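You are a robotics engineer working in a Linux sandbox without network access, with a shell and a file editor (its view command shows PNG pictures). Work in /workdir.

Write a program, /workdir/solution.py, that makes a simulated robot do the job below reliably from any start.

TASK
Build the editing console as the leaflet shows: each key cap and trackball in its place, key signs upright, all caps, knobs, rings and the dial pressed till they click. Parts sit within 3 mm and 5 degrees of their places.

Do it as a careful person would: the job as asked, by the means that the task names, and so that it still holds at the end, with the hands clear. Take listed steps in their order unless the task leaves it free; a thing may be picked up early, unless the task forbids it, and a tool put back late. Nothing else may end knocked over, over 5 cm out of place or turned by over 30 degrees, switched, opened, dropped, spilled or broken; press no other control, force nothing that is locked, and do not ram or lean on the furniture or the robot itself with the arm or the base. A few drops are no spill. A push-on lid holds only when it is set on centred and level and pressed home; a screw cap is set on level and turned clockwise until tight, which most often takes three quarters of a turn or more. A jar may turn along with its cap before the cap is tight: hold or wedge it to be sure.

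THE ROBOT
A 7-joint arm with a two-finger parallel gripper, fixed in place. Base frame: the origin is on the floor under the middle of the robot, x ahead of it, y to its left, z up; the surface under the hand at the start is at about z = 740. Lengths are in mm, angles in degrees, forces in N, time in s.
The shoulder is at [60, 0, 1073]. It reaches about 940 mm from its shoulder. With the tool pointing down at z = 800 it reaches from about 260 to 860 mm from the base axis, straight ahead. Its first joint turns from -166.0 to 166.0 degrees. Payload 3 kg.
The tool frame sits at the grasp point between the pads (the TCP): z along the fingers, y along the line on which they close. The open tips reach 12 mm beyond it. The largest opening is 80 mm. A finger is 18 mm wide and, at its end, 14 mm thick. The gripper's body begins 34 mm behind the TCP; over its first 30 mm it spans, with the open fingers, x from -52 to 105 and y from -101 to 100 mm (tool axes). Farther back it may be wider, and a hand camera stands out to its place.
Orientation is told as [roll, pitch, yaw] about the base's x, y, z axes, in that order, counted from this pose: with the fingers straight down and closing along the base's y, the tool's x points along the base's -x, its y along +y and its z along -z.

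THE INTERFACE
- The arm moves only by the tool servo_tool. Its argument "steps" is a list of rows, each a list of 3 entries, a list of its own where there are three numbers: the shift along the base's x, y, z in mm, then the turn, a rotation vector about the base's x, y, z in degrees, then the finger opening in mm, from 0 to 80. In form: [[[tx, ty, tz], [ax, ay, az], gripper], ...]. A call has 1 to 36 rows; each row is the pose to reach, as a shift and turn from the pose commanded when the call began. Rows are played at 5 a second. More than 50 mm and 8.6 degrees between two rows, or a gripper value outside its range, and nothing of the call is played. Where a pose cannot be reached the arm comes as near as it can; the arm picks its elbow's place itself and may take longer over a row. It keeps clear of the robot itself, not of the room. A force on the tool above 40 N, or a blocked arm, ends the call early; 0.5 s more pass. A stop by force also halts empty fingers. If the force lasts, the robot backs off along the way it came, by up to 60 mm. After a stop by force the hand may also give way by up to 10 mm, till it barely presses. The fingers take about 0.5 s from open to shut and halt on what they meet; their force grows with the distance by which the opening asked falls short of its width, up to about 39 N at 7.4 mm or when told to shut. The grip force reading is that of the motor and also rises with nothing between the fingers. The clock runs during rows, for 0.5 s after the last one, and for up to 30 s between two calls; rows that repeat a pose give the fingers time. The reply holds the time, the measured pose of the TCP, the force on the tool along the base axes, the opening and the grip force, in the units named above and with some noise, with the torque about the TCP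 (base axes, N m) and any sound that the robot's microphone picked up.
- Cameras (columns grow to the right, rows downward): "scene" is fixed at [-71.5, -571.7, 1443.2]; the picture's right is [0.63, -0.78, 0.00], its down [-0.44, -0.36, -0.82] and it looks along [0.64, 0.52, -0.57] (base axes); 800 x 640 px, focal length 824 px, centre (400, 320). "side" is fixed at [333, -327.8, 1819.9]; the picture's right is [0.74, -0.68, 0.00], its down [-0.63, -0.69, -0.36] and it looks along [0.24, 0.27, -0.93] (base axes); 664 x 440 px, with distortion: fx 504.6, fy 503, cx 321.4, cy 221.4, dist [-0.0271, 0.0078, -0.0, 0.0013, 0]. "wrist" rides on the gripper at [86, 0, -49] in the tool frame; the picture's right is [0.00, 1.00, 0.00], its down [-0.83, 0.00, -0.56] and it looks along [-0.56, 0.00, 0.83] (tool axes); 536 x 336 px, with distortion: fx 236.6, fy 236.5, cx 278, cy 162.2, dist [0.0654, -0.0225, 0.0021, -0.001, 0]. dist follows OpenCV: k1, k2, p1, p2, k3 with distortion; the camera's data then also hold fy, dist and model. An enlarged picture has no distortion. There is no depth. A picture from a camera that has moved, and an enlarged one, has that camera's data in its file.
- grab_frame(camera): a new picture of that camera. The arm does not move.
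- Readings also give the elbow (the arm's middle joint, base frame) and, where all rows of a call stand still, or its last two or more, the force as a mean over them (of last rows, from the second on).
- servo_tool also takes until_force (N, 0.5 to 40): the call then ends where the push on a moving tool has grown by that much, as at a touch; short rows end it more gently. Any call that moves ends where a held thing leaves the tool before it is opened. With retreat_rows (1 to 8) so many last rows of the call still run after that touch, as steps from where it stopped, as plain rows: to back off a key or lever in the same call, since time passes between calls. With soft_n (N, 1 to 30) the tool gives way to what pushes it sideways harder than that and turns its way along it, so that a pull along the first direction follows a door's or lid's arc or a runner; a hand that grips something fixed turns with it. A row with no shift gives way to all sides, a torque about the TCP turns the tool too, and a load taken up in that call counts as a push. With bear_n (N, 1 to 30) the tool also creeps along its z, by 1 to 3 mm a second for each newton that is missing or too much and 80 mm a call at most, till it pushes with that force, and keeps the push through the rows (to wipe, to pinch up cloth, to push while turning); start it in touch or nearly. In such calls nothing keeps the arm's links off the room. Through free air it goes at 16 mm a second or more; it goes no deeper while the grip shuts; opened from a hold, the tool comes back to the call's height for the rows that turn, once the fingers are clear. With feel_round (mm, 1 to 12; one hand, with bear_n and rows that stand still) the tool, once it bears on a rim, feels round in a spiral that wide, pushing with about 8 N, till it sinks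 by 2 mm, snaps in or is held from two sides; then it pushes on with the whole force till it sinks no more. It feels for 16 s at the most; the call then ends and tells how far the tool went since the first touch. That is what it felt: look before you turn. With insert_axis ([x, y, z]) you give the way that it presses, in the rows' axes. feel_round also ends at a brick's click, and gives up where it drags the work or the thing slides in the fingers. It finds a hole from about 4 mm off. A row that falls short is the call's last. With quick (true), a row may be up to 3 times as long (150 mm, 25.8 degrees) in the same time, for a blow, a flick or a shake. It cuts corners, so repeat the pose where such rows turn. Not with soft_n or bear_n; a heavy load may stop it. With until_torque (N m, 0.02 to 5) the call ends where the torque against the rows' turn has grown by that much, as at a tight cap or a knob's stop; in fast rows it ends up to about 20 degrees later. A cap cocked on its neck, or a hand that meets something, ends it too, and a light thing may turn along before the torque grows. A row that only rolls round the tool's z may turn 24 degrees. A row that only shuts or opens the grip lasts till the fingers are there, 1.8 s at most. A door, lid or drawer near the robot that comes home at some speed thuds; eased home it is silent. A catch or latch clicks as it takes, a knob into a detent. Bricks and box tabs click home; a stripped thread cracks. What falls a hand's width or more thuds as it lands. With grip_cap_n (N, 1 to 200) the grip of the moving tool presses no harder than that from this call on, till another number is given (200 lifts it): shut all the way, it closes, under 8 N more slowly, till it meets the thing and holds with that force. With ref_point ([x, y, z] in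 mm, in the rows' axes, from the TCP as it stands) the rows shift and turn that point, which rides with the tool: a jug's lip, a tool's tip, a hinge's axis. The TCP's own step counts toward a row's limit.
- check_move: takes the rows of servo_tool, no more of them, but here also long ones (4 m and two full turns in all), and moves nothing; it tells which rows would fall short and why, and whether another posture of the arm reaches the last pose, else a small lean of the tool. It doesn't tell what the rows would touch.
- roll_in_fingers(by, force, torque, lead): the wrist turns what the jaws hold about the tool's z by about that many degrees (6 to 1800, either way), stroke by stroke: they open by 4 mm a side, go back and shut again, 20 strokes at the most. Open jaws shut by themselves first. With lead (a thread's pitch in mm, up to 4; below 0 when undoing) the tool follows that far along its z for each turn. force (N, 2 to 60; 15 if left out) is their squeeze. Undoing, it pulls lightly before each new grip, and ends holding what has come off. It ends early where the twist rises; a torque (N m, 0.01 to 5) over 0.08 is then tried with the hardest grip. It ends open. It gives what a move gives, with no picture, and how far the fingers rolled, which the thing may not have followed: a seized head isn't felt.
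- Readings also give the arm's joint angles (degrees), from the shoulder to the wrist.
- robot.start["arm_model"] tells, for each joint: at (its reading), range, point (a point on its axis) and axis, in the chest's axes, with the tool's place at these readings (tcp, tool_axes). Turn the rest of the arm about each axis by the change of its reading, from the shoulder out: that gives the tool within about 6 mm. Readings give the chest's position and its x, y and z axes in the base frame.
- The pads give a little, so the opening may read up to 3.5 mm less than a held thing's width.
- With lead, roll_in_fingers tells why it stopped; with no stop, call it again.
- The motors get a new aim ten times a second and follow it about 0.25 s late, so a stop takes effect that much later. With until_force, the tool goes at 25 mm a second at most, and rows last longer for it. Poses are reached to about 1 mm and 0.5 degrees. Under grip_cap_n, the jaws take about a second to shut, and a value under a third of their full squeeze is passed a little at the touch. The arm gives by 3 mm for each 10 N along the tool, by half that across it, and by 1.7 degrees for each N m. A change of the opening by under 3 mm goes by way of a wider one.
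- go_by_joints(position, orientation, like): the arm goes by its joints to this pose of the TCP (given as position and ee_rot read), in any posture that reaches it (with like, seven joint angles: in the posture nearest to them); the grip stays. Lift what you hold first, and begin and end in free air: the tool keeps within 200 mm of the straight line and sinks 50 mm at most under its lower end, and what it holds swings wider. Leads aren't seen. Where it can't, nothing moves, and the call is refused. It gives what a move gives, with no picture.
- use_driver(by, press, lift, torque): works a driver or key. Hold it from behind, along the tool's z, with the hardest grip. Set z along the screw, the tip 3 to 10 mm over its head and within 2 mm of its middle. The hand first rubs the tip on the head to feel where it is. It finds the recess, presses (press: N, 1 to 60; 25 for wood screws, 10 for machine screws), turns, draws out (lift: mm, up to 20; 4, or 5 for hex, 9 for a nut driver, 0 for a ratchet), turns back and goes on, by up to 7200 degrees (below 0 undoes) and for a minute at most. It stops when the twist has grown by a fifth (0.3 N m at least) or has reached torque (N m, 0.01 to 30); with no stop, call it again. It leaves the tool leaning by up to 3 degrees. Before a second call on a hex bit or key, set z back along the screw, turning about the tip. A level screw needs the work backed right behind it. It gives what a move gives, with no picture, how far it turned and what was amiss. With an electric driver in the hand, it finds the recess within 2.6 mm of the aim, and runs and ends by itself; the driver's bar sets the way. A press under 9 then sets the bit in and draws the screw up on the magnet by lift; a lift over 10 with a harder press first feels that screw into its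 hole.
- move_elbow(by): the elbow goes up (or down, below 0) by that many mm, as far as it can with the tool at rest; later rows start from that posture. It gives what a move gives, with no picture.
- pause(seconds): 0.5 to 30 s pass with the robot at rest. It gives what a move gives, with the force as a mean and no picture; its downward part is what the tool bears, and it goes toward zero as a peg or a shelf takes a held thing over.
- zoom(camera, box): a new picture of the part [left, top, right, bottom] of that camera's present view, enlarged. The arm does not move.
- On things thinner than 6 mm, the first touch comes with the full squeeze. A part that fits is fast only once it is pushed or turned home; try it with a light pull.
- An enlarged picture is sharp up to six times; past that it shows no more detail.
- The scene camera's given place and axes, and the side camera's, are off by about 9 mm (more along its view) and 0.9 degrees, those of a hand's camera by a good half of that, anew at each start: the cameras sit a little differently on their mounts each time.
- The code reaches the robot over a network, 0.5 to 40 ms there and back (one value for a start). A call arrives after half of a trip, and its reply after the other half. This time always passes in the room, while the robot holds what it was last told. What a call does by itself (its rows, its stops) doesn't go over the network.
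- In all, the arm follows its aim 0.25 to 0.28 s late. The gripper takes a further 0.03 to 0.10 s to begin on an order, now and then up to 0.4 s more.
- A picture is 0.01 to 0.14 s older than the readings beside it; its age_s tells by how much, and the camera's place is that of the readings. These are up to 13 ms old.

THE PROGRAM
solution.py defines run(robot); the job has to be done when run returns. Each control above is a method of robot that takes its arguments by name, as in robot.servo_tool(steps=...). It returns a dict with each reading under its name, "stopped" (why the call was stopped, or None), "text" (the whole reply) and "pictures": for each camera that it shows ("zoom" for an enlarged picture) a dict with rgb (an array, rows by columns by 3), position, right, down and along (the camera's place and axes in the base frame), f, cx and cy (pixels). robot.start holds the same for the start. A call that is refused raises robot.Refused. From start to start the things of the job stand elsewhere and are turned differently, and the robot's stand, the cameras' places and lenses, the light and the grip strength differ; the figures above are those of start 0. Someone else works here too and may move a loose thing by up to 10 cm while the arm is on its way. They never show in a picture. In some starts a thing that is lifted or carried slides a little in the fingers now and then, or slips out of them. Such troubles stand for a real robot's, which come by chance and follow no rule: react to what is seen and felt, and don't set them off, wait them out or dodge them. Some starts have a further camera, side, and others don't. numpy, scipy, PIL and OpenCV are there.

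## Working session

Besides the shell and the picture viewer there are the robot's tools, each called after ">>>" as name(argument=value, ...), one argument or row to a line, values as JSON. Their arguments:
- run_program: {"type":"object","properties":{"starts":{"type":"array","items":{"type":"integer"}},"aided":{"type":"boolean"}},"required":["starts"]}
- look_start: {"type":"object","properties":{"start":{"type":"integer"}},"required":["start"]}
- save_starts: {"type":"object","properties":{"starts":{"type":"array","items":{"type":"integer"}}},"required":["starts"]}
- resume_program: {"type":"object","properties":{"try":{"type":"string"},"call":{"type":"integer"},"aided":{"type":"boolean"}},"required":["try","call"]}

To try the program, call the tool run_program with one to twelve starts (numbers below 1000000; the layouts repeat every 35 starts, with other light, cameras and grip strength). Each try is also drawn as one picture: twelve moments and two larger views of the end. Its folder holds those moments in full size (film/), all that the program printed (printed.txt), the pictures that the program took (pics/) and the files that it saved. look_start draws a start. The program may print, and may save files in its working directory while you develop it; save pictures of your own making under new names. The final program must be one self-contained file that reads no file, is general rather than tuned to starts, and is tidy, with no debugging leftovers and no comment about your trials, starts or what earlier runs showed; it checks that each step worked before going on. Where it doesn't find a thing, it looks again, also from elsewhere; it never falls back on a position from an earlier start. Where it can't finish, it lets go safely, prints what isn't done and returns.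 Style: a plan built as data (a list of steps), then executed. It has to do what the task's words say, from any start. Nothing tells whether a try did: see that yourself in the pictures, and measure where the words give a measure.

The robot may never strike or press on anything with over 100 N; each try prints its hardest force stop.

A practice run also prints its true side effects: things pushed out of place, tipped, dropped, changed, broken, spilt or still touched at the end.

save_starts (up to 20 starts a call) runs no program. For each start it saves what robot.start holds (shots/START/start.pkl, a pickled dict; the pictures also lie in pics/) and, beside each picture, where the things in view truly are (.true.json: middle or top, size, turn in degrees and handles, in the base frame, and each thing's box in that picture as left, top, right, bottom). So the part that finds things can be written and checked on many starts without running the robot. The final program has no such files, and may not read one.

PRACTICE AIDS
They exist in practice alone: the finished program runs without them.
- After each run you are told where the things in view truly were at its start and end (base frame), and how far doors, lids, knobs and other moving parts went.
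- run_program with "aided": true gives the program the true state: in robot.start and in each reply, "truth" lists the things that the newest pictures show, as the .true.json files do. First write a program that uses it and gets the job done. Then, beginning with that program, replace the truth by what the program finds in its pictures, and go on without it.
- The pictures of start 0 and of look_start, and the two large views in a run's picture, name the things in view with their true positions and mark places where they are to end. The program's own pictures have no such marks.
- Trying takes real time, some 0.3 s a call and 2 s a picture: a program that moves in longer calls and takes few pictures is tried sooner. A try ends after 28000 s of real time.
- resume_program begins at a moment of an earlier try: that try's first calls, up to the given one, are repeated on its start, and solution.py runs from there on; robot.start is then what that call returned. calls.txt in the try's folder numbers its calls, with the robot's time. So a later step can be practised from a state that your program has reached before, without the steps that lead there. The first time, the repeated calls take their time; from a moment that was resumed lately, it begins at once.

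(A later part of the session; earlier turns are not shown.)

>>> run_program(
  starts=[211,212,213,214,215,216,217,218,219,220,221,222],
)

```text
start 211: the program ran to its end; ended at 690 s after 509 calls; force stops 0; side effects: none; picture: runs/043_start211/film.png
truly, at the start (base frame, mm): black trackball middle [785.0, -370.0, 766.0], turned -86.0 degrees; grey trackball middle [368.0, -155.0, 757.0], turned -153.0 degrees; white trackball middle [441.0, -142.0, 757.0], turned -103.0 degrees; green key cap middle [488.0, 145.0, 750.0], turned 95.0 degrees; red key cap middle [490.0, -171.0, 746.0], turned -64.0 degrees; yellow key cap middle [683.0, 176.0, 755.0], turned 47.0 degrees; blue key cap middle [741.0, 165.0, 755.0], turned 51.0 degrees; purple key cap middle [551.0, 221.0, 755.0], turned -145.0 degrees; brown key cap middle [783.0, 83.0, 755.0], turned -50.0 degrees; orange key cap middle [595.0, 253.0, 755.0], turned 114.0 degrees; white key cap middle [410.0, -58.0, 746.0], turned -83.0 degrees; teal key cap middle [429.0, 124.0, 746.0], turned 52.0 degrees; pink key cap middle [461.0, 65.0, 746.0], turned -163.0 degrees; silver ball ring middle [556.0, -423.0, 756.0], turned -141.0 degrees; silver ball ring middle [656.0, -423.0, 756.0], turned 81.0 degrees; silver ball ring middle [456.0, -409.0, 747.0], turned -53.0 degrees
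truly, at the end (base frame, mm): black trackball middle [566.0, 38.0, 784.0], turned -88.0 degrees; grey trackball middle [567.0, -36.0, 784.0], turned -155.0 degrees; white trackball middle [567.0, -110.0, 784.0], turned -103.0 degrees; green key cap middle [686.0, 56.0, 788.0], turned -90.0 degrees; red key cap middle [686.0, 20.0, 788.0], turned -90.0 degrees; yellow key cap middle [686.0, -16.0, 788.0], turned -90.0 degrees; blue key cap middle [686.0, -52.0, 788.0], turned -90.0 degrees; purple key cap middle [686.0, -88.0, 788.0], turned -89.0 degrees; brown key cap middle [644.0, 56.0, 788.0], turned -90.0 degrees; orange key cap middle [644.0, 20.0, 788.0], turned -90.0 degrees; white key cap middle [644.0, -16.0, 788.0], turned -90.0 degrees; teal key cap middle [644.0, -52.0, 788.0], turned -91.0 degrees; pink key cap middle [644.0, -88.0, 788.0], turned -90.0 degrees; silver ball ring middle [567.0, 38.0, 785.0], turned -141.0 degrees; silver ball ring middle [567.0, -110.0, 785.0], turned 81.0 degrees; silver ball ring middle [567.0, -36.0, 785.0], turned -37.0 degrees
The console is built.

start 212: the program ran to its end; ended at 654 s after 482 calls; force stops 0; side effects: none; picture: runs/043_start212/film.png
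truly, at the start (base frame, mm): black trackball middle [773.0, -326.0, 766.0], turned 158.0 degrees; grey trackball middle [691.0, -297.0, 766.0], turned 32.0 degrees; white trackball middle [694.0, -370.0, 757.0], turned -118.0 degrees; green key cap middle [767.0, 161.0, 755.0], turned -67.0 degrees; red key cap middle [412.0, 122.0, 746.0], turned 31.0 degrees; yellow key cap middle [782.0, 241.0, 755.0], turned -104.0 degrees; blue key cap middle [433.0, 225.0, 746.0], turned 69.0 degrees; purple key cap middle [617.0, 340.0, 755.0], turned -84.0 degrees; brown key cap middle [856.0, 308.0, 746.0], turned 92.0 degrees; orange key cap middle [442.0, -33.0, 746.0], turned 108.0 degrees; white key cap middle [442.0, 13.0, 746.0], turned -34.0 degrees; teal key cap middle [752.0, 87.0, 755.0], turned -120.0 degrees; pink key cap middle [388.0, 263.0, 746.0], turned -117.0 degrees; silver ball ring middle [615.0, -288.0, 756.0], turned -78.0 degrees; silver ball ring middle [435.0, -328.0, 747.0], turned 148.0 degrees; silver ball ring middle [418.0, -183.0, 747.0], turned -100.0 degrees
truly, at the end (base frame, mm): black trackball middle [567.0, 137.0, 784.0], turned 161.0 degrees; grey trackball middle [567.0, 63.0, 784.0], turned 32.0 degrees; white trackball middle [567.0, -11.0, 784.0], turned -118.0 degrees; green key cap middle [686.0, 155.0, 788.0], turned -90.0 degrees; red key cap middle [686.0, 119.0, 788.0], turned -90.0 degrees; yellow key cap middle [686.0, 83.0, 788.0], turned -90.0 degrees; blue key cap middle [686.0, 47.0, 788.0], turned -90.0 degrees; purple key cap middle [686.0, 11.0, 788.0], turned -90.0 degrees; brown key cap middle [644.0, 155.0, 788.0], turned -90.0 degrees; orange key cap middle [644.0, 119.0, 788.0], turned -90.0 degrees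; white key cap middle [644.0, 83.0, 788.0], turned -90.0 degrees; teal key cap middle [644.0, 47.0, 788.0], turned -90.0 degrees; pink key cap middle [644.0, 11.0, 788.0], turned -90.0 degrees; silver ball ring middle [567.0, 137.0, 785.0], turned -78.0 degrees; silver ball ring middle [567.0, 63.0, 785.0], turned 179.0 degrees; silver ball ring middle [567.0, -11.0, 785.0], turned -69.0 degrees
The console is built.

start 213: the program ran to its end; ended at 797 s after 576 calls; force stops 0; side effects: none; picture: runs/043_start213/film.png
truly, at the start (base frame, mm): black trackball middle [479.0, -204.0, 757.0], turned 74.0 degrees; grey trackball middle [765.0, -340.0, 766.0], turned 162.0 degrees; white trackball middle [456.0, -304.0, 757.0], turned 115.0 degrees; green key cap middle [428.0, 139.0, 746.0], turned -113.0 degrees; red key cap middle [745.0, 187.0, 755.0], turned -135.0 degrees; yellow key cap middle [608.0, 166.0, 755.0], turned 137.0 degrees; blue key cap middle [711.0, 127.0, 755.0], turned -145.0 degrees; purple key cap middle [421.0, 81.0, 746.0], turned 150.0 degrees; brown key cap middle [816.0, -107.0, 755.0], turned 27.0 degrees; orange key cap middle [833.0, 15.0, 755.0], turned 177.0 degrees; white key cap middle [498.0, -18.0, 746.0], turned -62.0 degrees; teal key cap middle [587.0, 230.0, 751.0], turned 173.0 degrees; pink key cap middle [543.0, -108.0, 751.0], turned 163.0 degrees; silver ball ring middle [563.0, -411.0, 756.0], turned -19.0 degrees; silver ball ring middle [466.0, -499.0, 747.0], turned 31.0 degrees; silver ball ring middle [807.0, -414.0, 756.0], turned 73.0 degrees
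truly, at the end (base frame, mm): black trackball middle [618.0, -13.0, 784.0], turned 73.0 degrees; grey trackball middle [618.0, -87.0, 784.0], turned 163.0 degrees; white trackball middle [617.0, -161.0, 784.0], turned 114.0 degrees; green key cap middle [736.0, 5.0, 788.0], turned -91.0 degrees; red key cap middle [736.0, -31.0, 788.0], turned -90.0 degrees; yellow key cap middle [736.0, -67.0, 788.0], turned -90.0 degrees; blue key cap middle [736.0, -103.0, 788.0], turned -90.0 degrees; purple key cap middle [736.0, -139.0, 788.0], turned -90.0 degrees; brown key cap middle [694.0, 5.0, 788.0], turned -90.0 degrees; orange key cap middle [694.0, -31.0, 788.0], turned -89.0 degrees; white key cap middle [694.0, -67.0, 788.0], turned -90.0 degrees; teal key cap middle [694.0, -103.0, 788.0], turned -90.0 degrees; pink key cap middle [694.0, -139.0, 788.0], turned -90.0 degrees; silver ball ring middle [617.0, -161.0, 785.0], turned -17.0 degrees; silver ball ring middle [617.0, -13.0, 785.0], turned 23.0 degrees; silver ball ring middle [617.0, -87.0, 785.0], turned 62.0 degrees
The console is built.

start 214: the program ran to its end; ended at 605 s after 448 calls; force stops 0; side effects: none; picture: runs/043_start214/film.png
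truly, at the start (base frame, mm): black trackball middle [407.0, -279.0, 757.0], turned 160.0 degrees; grey trackball middle [452.0, -376.0, 757.0], turned -25.0 degrees; white trackball middle [713.0, -316.0, 766.0], turned -172.0 degrees; green key cap middle [651.0, 218.0, 755.0], turned -127.0 degrees; red key cap middle [431.0, -55.0, 746.0], turned -124.0 degrees; yellow key cap middle [355.0, 146.0, 746.0], turned 22.0 degrees; blue key cap middle [575.0, 177.0, 755.0], turned 132.0 degrees; purple key cap middle [471.0, -105.0, 746.0], turned 171.0 degrees; brown key cap middle [754.0, 87.0, 755.0], turned -121.0 degrees; orange key cap middle [411.0, 19.0, 746.0], turned -32.0 degrees; white key cap middle [461.0, 80.0, 746.0], turned 124.0 degrees; teal key cap middle [443.0, 278.0, 746.0], turned -7.0 degrees; pink key cap middle [713.0, 165.0, 755.0], turned 34.0 degrees; silver ball ring middle [632.0, -391.0, 754.0], turned -40.0 degrees; silver ball ring middle [444.0, -210.0, 747.0], turned 99.0 degrees; silver ball ring middle [758.0, -397.0, 753.0], turned 21.0 degrees
truly, at the end (base frame, mm): black trackball middle [567.0, 87.0, 784.0], turned 162.0 degrees; grey trackball middle [567.0, 13.0, 784.0], turned -25.0 degrees; white trackball middle [567.0, -61.0, 784.0], turned -172.0 degrees; green key cap middle [686.0, 105.0, 788.0], turned -90.0 degrees; red key cap middle [686.0, 69.0, 788.0], turned -90.0 degrees; yellow key cap middle [686.0, 33.0, 788.0], turned -90.0 degrees; blue key cap middle [686.0, -3.0, 788.0], turned -90.0 degrees; purple key cap middle [686.0, -39.0, 788.0], turned -90.0 degrees; brown key cap middle [644.0, 105.0, 788.0], turned -90.0 degrees; orange key cap middle [644.0, 69.0, 788.0], turned -90.0 degrees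; white key cap middle [644.0, 33.0, 788.0], turned -90.0 degrees; teal key cap middle [644.0, -3.0, 788.0], turned -90.0 degrees; pink key cap middle [644.0, -39.0, 788.0], turned -90.0 degrees; silver ball ring middle [567.0, -61.0, 785.0], turned -40.0 degrees; silver ball ring middle [567.0, 87.0, 785.0], turned 96.0 degrees; silver ball ring middle [567.0, 13.0, 785.0], turned 28.0 degrees
The console is built.

start 215: the program ran to its end; ended at 708 s after 517 calls; force stops 0; side effects: none; picture: runs/043_start215/film.png
truly, at the start (base frame, mm): black trackball middle [787.0, -205.0, 766.0], turned -21.0 degrees; grey trackball middle [631.0, -278.0, 757.0], turned -68.0 degrees; white trackball middle [763.0, 81.0, 766.0], turned 60.0 degrees; green key cap middle [460.0, 189.0, 746.0], turned 121.0 degrees; red key cap middle [578.0, 331.0, 755.0], turned 120.0 degrees; yellow key cap middle [569.0, 402.0, 755.0], turned -65.0 degrees; blue key cap middle [632.0, 321.0, 755.0], turned -78.0 degrees; purple key cap middle [687.0, 489.0, 750.0], turned 168.0 degrees; brown key cap middle [764.0, 298.0, 755.0], turned -39.0 degrees; orange key cap middle [362.0, 435.0, 746.0], turned -8.0 degrees; white key cap middle [445.0, 292.0, 746.0], turned 34.0 degrees; teal key cap middle [435.0, 335.0, 746.0], turned 66.0 degrees; pink key cap middle [582.0, 454.0, 755.0], turned 29.0 degrees; silver ball ring middle [685.0, -152.0, 756.0], turned 40.0 degrees; silver ball ring middle [448.0, -45.0, 747.0], turned 16.0 degrees; silver ball ring middle [410.0, -204.0, 747.0], turned -78.0 degrees
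truly, at the end (base frame, mm): black trackball middle [566.0, 235.0, 784.0], turned -22.0 degrees; grey trackball middle [566.0, 161.0, 784.0], turned -69.0 degrees; white trackball middle [566.0, 87.0, 784.0], turned 60.0 degrees; green key cap middle [685.0, 253.0, 788.0], turned -89.0 degrees; red key cap middle [685.0, 217.0, 788.0], turned -90.0 degrees; yellow key cap middle [685.0, 181.0, 788.0], turned -90.0 degrees; blue key cap middle [685.0, 145.0, 788.0], turned -90.0 degrees; purple key cap middle [685.0, 109.0, 788.0], turned -91.0 degrees; brown key cap middle [643.0, 253.0, 788.0], turned -91.0 degrees; orange key cap middle [643.0, 217.0, 788.0], turned -90.0 degrees; white key cap middle [643.0, 181.0, 788.0], turned -90.0 degrees; teal key cap middle [643.0, 145.0, 788.0], turned -90.0 degrees; pink key cap middle [643.0, 109.0, 788.0], turned -90.0 degrees; silver ball ring middle [566.0, 235.0, 785.0], turned 41.0 degrees; silver ball ring middle [566.0, 87.0, 785.0], turned 31.0 degrees; silver ball ring middle [566.0, 161.0, 785.0], turned -76.0 degrees
The console is built.

start 216: the program ran to its end; ended at 714 s after 535 calls; force stops 0; side effects: none; picture: runs/043_start216/film.png
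truly, at the start (base frame, mm): black trackball middle [704.0, -336.0, 766.0], turned -88.0 degrees; grey trackball middle [664.0, -274.0, 766.0], turned 180.0 degrees; white trackball middle [562.0, -19.0, 757.0], turned 82.0 degrees; green key cap middle [695.0, 245.0, 755.0], turned -68.0 degrees; red key cap middle [884.0, 103.0, 755.0], turned 139.0 degrees; yellow key cap middle [828.0, 281.0, 755.0], turned 77.0 degrees; blue key cap middle [658.0, 166.0, 755.0], turned 21.0 degrees; purple key cap middle [595.0, 312.0, 751.0], turned 101.0 degrees; brown key cap middle [634.0, 336.0, 750.0], turned 159.0 degrees; orange key cap middle [875.0, -2.0, 755.0], turned 57.0 degrees; white key cap middle [618.0, 254.0, 755.0], turned 92.0 degrees; teal key cap middle [792.0, 240.0, 755.0], turned 37.0 degrees; pink key cap middle [502.0, 317.0, 746.0], turned -62.0 degrees; silver ball ring middle [652.0, -412.0, 747.0], turned 13.0 degrees; silver ball ring middle [470.0, -213.0, 747.0], turned 59.0 degrees; silver ball ring middle [788.0, -361.0, 756.0], turned 102.0 degrees
truly, at the end (base frame, mm): black trackball middle [667.0, 87.0, 784.0], turned -87.0 degrees; grey trackball middle [667.0, 13.0, 784.0], turned 180.0 degrees; white trackball middle [668.0, -61.0, 784.0], turned 84.0 degrees; green key cap middle [786.0, 105.0, 788.0], turned -89.0 degrees; red key cap middle [786.0, 69.0, 788.0], turned -89.0 degrees; yellow key cap middle [786.0, 33.0, 788.0], turned -90.0 degrees; blue key cap middle [786.0, -3.0, 788.0], turned -90.0 degrees; purple key cap middle [786.0, -39.0, 788.0], turned -90.0 degrees; brown key cap middle [744.0, 105.0, 788.0], turned -91.0 degrees; orange key cap middle [744.0, 69.0, 788.0], turned -90.0 degrees; white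 key cap middle [744.0, 33.0, 788.0], turned -89.0 degrees; teal key cap middle [744.0, -3.0, 788.0], turned -91.0 degrees; pink key cap middle [744.0, -39.0, 788.0], turned -90.0 degrees; silver ball ring middle [667.0, 87.0, 785.0], turned 12.0 degrees; silver ball ring middle [668.0, -61.0, 785.0], turned 104.0 degrees; silver ball ring middle [667.0, 13.0, 785.0], turned 87.0 degrees
The console is built.

start 217: the program ran to its end; ended at 656 s after 489 calls; force stops 0; side effects: none; picture: runs/043_start217/film.png
truly, at the start (base frame, mm): black trackball middle [573.0, 368.0, 766.0], turned 135.0 degrees; grey trackball middle [518.0, 215.0, 757.0], turned -30.0 degrees; white trackball middle [552.0, 288.0, 766.0], turned 86.0 degrees; green key cap middle [117.0, 670.0, 755.0], turned -156.0 degrees; red key cap middle [234.0, 429.0, 746.0], turned 88.0 degrees; yellow key cap middle [313.0, 757.0, 755.0], turned -142.0 degrees; blue key cap middle [75.0, 504.0, 746.0], turned -136.0 degrees; purple key cap middle [218.0, 487.0, 746.0], turned 60.0 degrees; brown key cap middle [433.0, 701.0, 755.0], turned -154.0 degrees; orange key cap middle [454.0, 666.0, 755.0], turned 176.0 degrees; white key cap middle [276.0, 357.0, 746.0], turned 1.0 degrees; teal key cap middle [131.0, 501.0, 746.0], turned 46.0 degrees; pink key cap middle [244.0, 746.0, 755.0], turned 92.0 degrees; silver ball ring middle [387.0, 263.0, 747.0], turned -43.0 degrees; silver ball ring middle [680.0, 394.0, 756.0], turned -161.0 degrees; silver ball ring middle [737.0, 290.0, 747.0], turned -5.0 degrees
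truly, at the end (base frame, mm): black trackball middle [304.0, 569.0, 784.0], turned 133.0 degrees; grey trackball middle [357.0, 516.0, 784.0], turned -22.0 degrees; white trackball middle [409.0, 464.0, 784.0], turned 87.0 degrees; green key cap middle [375.0, 666.0, 788.0], turned -45.0 degrees; red key cap middle [400.0, 640.0, 788.0], turned -45.0 degrees; yellow key cap middle [426.0, 615.0, 788.0], turned -45.0 degrees; blue key cap middle [452.0, 590.0, 788.0], turned -45.0 degrees; purple key cap middle [477.0, 564.0, 788.0], turned -44.0 degrees; brown key cap middle [345.0, 636.0, 788.0], turned -45.0 degrees; orange key cap middle [371.0, 610.0, 788.0], turned -45.0 degrees; white key cap middle [396.0, 585.0, 788.0], turned -45.0 degrees; teal key cap middle [422.0, 560.0, 788.0], turned -45.0 degrees; pink key cap middle [447.0, 534.0, 788.0], turned -45.0 degrees; silver ball ring middle [356.0, 516.0, 785.0], turned -39.0 degrees; silver ball ring middle [304.0, 569.0, 785.0], turned -161.0 degrees; silver ball ring middle [409.0, 464.0, 785.0], turned -3.0 degrees
The console is built.

start 218: the program ran to its end; ended at 722 s after 536 calls; force stops 0; side effects: none; picture: runs/043_start218/film.png
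truly, at the start (base frame, mm): black trackball middle [509.0, -279.0, 757.0], turned -58.0 degrees; grey trackball middle [467.0, -123.0, 757.0], turned 135.0 degrees; white trackball middle [751.0, -309.0, 766.0], turned 2.0 degrees; green key cap middle [506.0, 170.0, 746.0], turned 110.0 degrees; red key cap middle [490.0, 320.0, 746.0], turned 151.0 degrees; yellow key cap middle [789.0, 127.0, 755.0], turned -176.0 degrees; blue key cap middle [531.0, -118.0, 746.0], turned -119.0 degrees; purple key cap middle [764.0, 176.0, 755.0], turned 115.0 degrees; brown key cap middle [831.0, 74.0, 755.0], turned -49.0 degrees; orange key cap middle [572.0, 237.0, 755.0], turned -5.0 degrees; white key cap middle [747.0, 285.0, 755.0], turned -117.0 degrees; teal key cap middle [540.0, 178.0, 750.0], turned 93.0 degrees; pink key cap middle [455.0, 210.0, 746.0], turned 78.0 degrees; silver ball ring middle [685.0, -378.0, 756.0], turned -73.0 degrees; silver ball ring middle [797.0, -426.0, 747.0], turned -91.0 degrees; silver ball ring middle [581.0, -305.0, 756.0], turned 1.0 degrees
truly, at the end (base frame, mm): black trackball middle [617.0, 87.0, 784.0], turned -58.0 degrees; grey trackball middle [617.0, 13.0, 784.0], turned 132.0 degrees; white trackball middle [617.0, -61.0, 784.0], turned 0.0 degrees; green key cap middle [736.0, 105.0, 788.0], turned -90.0 degrees; red key cap middle [736.0, 69.0, 788.0], turned -90.0 degrees; yellow key cap middle [736.0, 33.0, 788.0], turned -90.0 degrees; blue key cap middle [736.0, -3.0, 788.0], turned -90.0 degrees; purple key cap middle [736.0, -39.0, 788.0], turned -89.0 degrees; brown key cap middle [694.0, 105.0, 788.0], turned -90.0 degrees; orange key cap middle [694.0, 69.0, 788.0], turned -90.0 degrees; white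 key cap middle [694.0, 33.0, 788.0], turned -90.0 degrees; teal key cap middle [694.0, -3.0, 788.0], turned -89.0 degrees; pink key cap middle [694.0, -39.0, 788.0], turned -90.0 degrees; silver ball ring middle [617.0, 13.0, 785.0], turned -43.0 degrees; silver ball ring middle [617.0, -61.0, 785.0], turned -89.0 degrees; silver ball ring middle [617.0, 87.0, 785.0], turned 1.0 degrees
The console is built.

start 219: the program ran to its end; ended at 666 s after 499 calls; force stops 0; side effects: none; picture: runs/043_start219/film.png
truly, at the start (base frame, mm): black trackball middle [514.0, -469.0, 757.0], turned 108.0 degrees; grey trackball middle [447.0, -274.0, 757.0], turned 172.0 degrees; white trackball middle [679.0, -455.0, 757.0], turned 26.0 degrees; green key cap middle [472.0, 62.0, 746.0], turned 151.0 degrees; red key cap middle [734.0, 210.0, 755.0], turned 29.0 degrees; yellow key cap middle [427.0, 197.0, 746.0], turned -17.0 degrees; blue key cap middle [736.0, 147.0, 755.0], turned 116.0 degrees; purple key cap middle [778.0, -34.0, 755.0], turned -41.0 degrees; brown key cap middle [744.0, 21.0, 755.0], turned -61.0 degrees; orange key cap middle [741.0, 60.0, 755.0], turned -177.0 degrees; white key cap middle [416.0, 19.0, 746.0], turned 0.0 degrees; teal key cap middle [627.0, 127.0, 755.0], turned 125.0 degrees; pink key cap middle [550.0, 221.0, 755.0], turned -23.0 degrees; silver ball ring middle [757.0, -441.0, 754.0], turned 142.0 degrees; silver ball ring middle [535.0, -345.0, 756.0], turned 85.0 degrees; silver ball ring middle [403.0, -402.0, 747.0], turned 155.0 degrees
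truly, at the end (base frame, mm): black trackball middle [564.0, 37.0, 784.0], turned 109.0 degrees; grey trackball middle [564.0, -37.0, 784.0], turned 171.0 degrees; white trackball middle [565.0, -111.0, 784.0], turned 29.0 degrees; green key cap middle [683.0, 56.0, 788.0], turned -91.0 degrees; red key cap middle [683.0, 20.0, 788.0], turned -89.0 degrees; yellow key cap middle [683.0, -16.0, 788.0], turned -89.0 degrees; blue key cap middle [683.0, -52.0, 788.0], turned -89.0 degrees; purple key cap middle [684.0, -88.0, 788.0], turned -89.0 degrees; brown key cap middle [641.0, 55.0, 788.0], turned -89.0 degrees; orange key cap middle [641.0, 19.0, 788.0], turned -90.0 degrees; white key cap middle [641.0, -17.0, 788.0], turned -90.0 degrees; teal key cap middle [642.0, -53.0, 787.0], turned -90.0 degrees; pink key cap middle [642.0, -89.0, 788.0], turned -89.0 degrees; silver ball ring middle [565.0, -111.0, 785.0], turned 83.0 degrees; silver ball ring middle [564.0, 37.0, 785.0], turned 85.0 degrees; silver ball ring middle [564.0, -37.0, 785.0], turned 110.0 degrees
The console is built.

start 220: the program ran to its end; ended at 698 s after 499 calls; force stops 0; side effects: none; picture: runs/043_start220/film.png
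truly, at the start (base frame, mm): black trackball middle [767.0, -421.0, 757.0], turned 81.0 degrees; grey trackball middle [502.0, -332.0, 757.0], turned 159.0 degrees; white trackball middle [524.0, -167.0, 757.0], turned 84.0 degrees; green key cap middle [426.0, 189.0, 746.0], turned -170.0 degrees; red key cap middle [494.0, 117.0, 746.0], turned -18.0 degrees; yellow key cap middle [610.0, 234.0, 755.0], turned -157.0 degrees; blue key cap middle [524.0, 29.0, 746.0], turned -23.0 degrees; purple key cap middle [452.0, 2.0, 746.0], turned -82.0 degrees; brown key cap middle [701.0, 305.0, 755.0], turned 39.0 degrees; orange key cap middle [826.0, -27.0, 755.0], turned 152.0 degrees; white key cap middle [763.0, 328.0, 751.0], turned -180.0 degrees; teal key cap middle [660.0, 280.0, 755.0], turned -80.0 degrees; pink key cap middle [800.0, 91.0, 755.0], turned 148.0 degrees; silver ball ring middle [493.0, -72.0, 747.0], turned 67.0 degrees; silver ball ring middle [537.0, -257.0, 753.0], turned 113.0 degrees; silver ball ring middle [527.0, -406.0, 747.0], turned -71.0 degrees
truly, at the end (base frame, mm): black trackball middle [617.0, 88.0, 784.0], turned 80.0 degrees; grey trackball middle [617.0, 14.0, 784.0], turned 157.0 degrees; white trackball middle [617.0, -60.0, 784.0], turned 83.0 degrees; green key cap middle [736.0, 106.0, 788.0], turned -90.0 degrees; red key cap middle [736.0, 70.0, 788.0], turned -91.0 degrees; yellow key cap middle [736.0, 34.0, 788.0], turned -90.0 degrees; blue key cap middle [736.0, -2.0, 788.0], turned -89.0 degrees; purple key cap middle [736.0, -38.0, 788.0], turned -90.0 degrees; brown key cap middle [694.0, 106.0, 788.0], turned -89.0 degrees; orange key cap middle [694.0, 70.0, 788.0], turned -90.0 degrees; white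 key cap middle [694.0, 34.0, 788.0], turned -91.0 degrees; teal key cap middle [694.0, -2.0, 788.0], turned -92.0 degrees; pink key cap middle [694.0, -38.0, 788.0], turned -90.0 degrees; silver ball ring middle [617.0, 88.0, 785.0], turned 65.0 degrees; silver ball ring middle [617.0, -60.0, 785.0], turned 144.0 degrees; silver ball ring middle [617.0, 14.0, 785.0], turned -73.0 degrees
The console is built.

start 221: the program ran to its end; ended at 742 s after 549 calls; force stops 0; side effects: none; picture: runs/043_start221/film.png
truly, at the start (base frame, mm): black trackball middle [742.0, 426.0, 757.0], turned 42.0 degrees; grey trackball middle [472.0, 716.0, 766.0], turned -119.0 degrees; white trackball middle [166.0, 478.0, 757.0], turned 39.0 degrees; green key cap middle [228.0, 493.0, 746.0], turned -119.0 degrees; red key cap middle [67.0, 797.0, 755.0], turned 6.0 degrees; yellow key cap middle [123.0, 654.0, 753.0], turned -20.0 degrees; blue key cap middle [143.0, 588.0, 746.0], turned -65.0 degrees; purple key cap middle [134.0, 845.0, 755.0], turned -134.0 degrees; brown key cap middle [376.0, 798.0, 755.0], turned 22.0 degrees; orange key cap middle [115.0, 745.0, 755.0], turned 78.0 degrees; white key cap middle [395.0, 762.0, 755.0], turned 29.0 degrees; teal key cap middle [406.0, 713.0, 755.0], turned 146.0 degrees; pink key cap middle [24.0, 740.0, 750.0], turned -72.0 degrees; silver ball ring middle [556.0, 295.0, 756.0], turned -100.0 degrees; silver ball ring middle [636.0, 361.0, 753.0], turned 95.0 degrees; silver ball ring middle [556.0, 444.0, 756.0], turned 132.0 degrees
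truly, at the end (base frame, mm): black trackball middle [231.0, 637.0, 784.0], turned 43.0 degrees; grey trackball middle [284.0, 585.0, 784.0], turned -116.0 degrees; white trackball middle [337.0, 533.0, 784.0], turned 40.0 degrees; green key cap middle [302.0, 734.0, 788.0], turned -45.0 degrees; red key cap middle [327.0, 709.0, 788.0], turned -44.0 degrees; yellow key cap middle [353.0, 684.0, 788.0], turned -44.0 degrees; blue key cap middle [379.0, 659.0, 788.0], turned -44.0 degrees; purple key cap middle [404.0, 634.0, 788.0], turned -43.0 degrees; brown key cap middle [272.0, 704.0, 788.0], turned -44.0 degrees; orange key cap middle [298.0, 679.0, 788.0], turned -45.0 degrees; white key cap middle [324.0, 654.0, 788.0], turned -44.0 degrees; teal key cap middle [349.0, 629.0, 788.0], turned -45.0 degrees; pink key cap middle [375.0, 604.0, 788.0], turned -44.0 degrees; silver ball ring middle [337.0, 533.0, 785.0], turned -97.0 degrees; silver ball ring middle [284.0, 585.0, 785.0], turned 95.0 degrees; silver ball ring middle [231.0, 637.0, 785.0], turned 132.0 degrees
The console is built.

start 222: the program ran to its end; ended at 657 s after 500 calls; force stops 0; side effects: none; picture: runs/043_start222/film.png
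truly, at the start (base frame, mm): black trackball middle [551.0, -324.0, 766.0], turned -155.0 degrees; grey trackball middle [447.0, -259.0, 757.0], turned 108.0 degrees; white trackball middle [356.0, -255.0, 757.0], turned -45.0 degrees; green key cap middle [635.0, 203.0, 755.0], turned 123.0 degrees; red key cap middle [770.0, -80.0, 755.0], turned 137.0 degrees; yellow key cap middle [767.0, 66.0, 755.0], turned -8.0 degrees; blue key cap middle [336.0, 155.0, 746.0], turned -22.0 degrees; purple key cap middle [636.0, 288.0, 750.0], turned -3.0 degrees; brown key cap middle [718.0, 197.0, 755.0], turned 81.0 degrees; orange key cap middle [453.0, -31.0, 746.0], turned 65.0 degrees; white key cap middle [571.0, 126.0, 755.0], turned -17.0 degrees; teal key cap middle [429.0, 122.0, 746.0], turned -101.0 degrees; pink key cap middle [492.0, 206.0, 751.0], turned 113.0 degrees; silver ball ring middle [532.0, -445.0, 753.0], turned -143.0 degrees; silver ball ring middle [422.0, -117.0, 747.0], turned 119.0 degrees; silver ball ring middle [752.0, -364.0, 756.0], turned -139.0 degrees
truly, at the end (base frame, mm): black trackball middle [568.0, 36.0, 784.0], turned -154.0 degrees; grey trackball middle [567.0, -37.0, 784.0], turned 107.0 degrees; white trackball middle [568.0, -112.0, 784.0], turned -47.0 degrees; green key cap middle [686.0, 55.0, 788.0], turned -90.0 degrees; red key cap middle [686.0, 19.0, 788.0], turned -90.0 degrees; yellow key cap middle [686.0, -17.0, 788.0], turned -90.0 degrees; blue key cap middle [686.0, -53.0, 788.0], turned -91.0 degrees; purple key cap middle [687.0, -89.0, 788.0], turned -90.0 degrees; brown key cap middle [644.0, 55.0, 788.0], turned -90.0 degrees; orange key cap middle [644.0, 19.0, 788.0], turned -90.0 degrees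; white key cap middle [644.0, -17.0, 788.0], turned -90.0 degrees; teal key cap middle [644.0, -53.0, 788.0], turned -90.0 degrees; pink key cap middle [645.0, -89.0, 788.0], turned -90.0 degrees; silver ball ring middle [568.0, -111.0, 785.0], turned -147.0 degrees; silver ball ring middle [567.0, -37.0, 785.0], turned 105.0 degrees; silver ball ring middle [567.0, 37.0, 785.0], turned -139.0 degrees
The console is built.
```

```bash
cd /workdir && python3 endv.py 043
```

```text
(no output)
```

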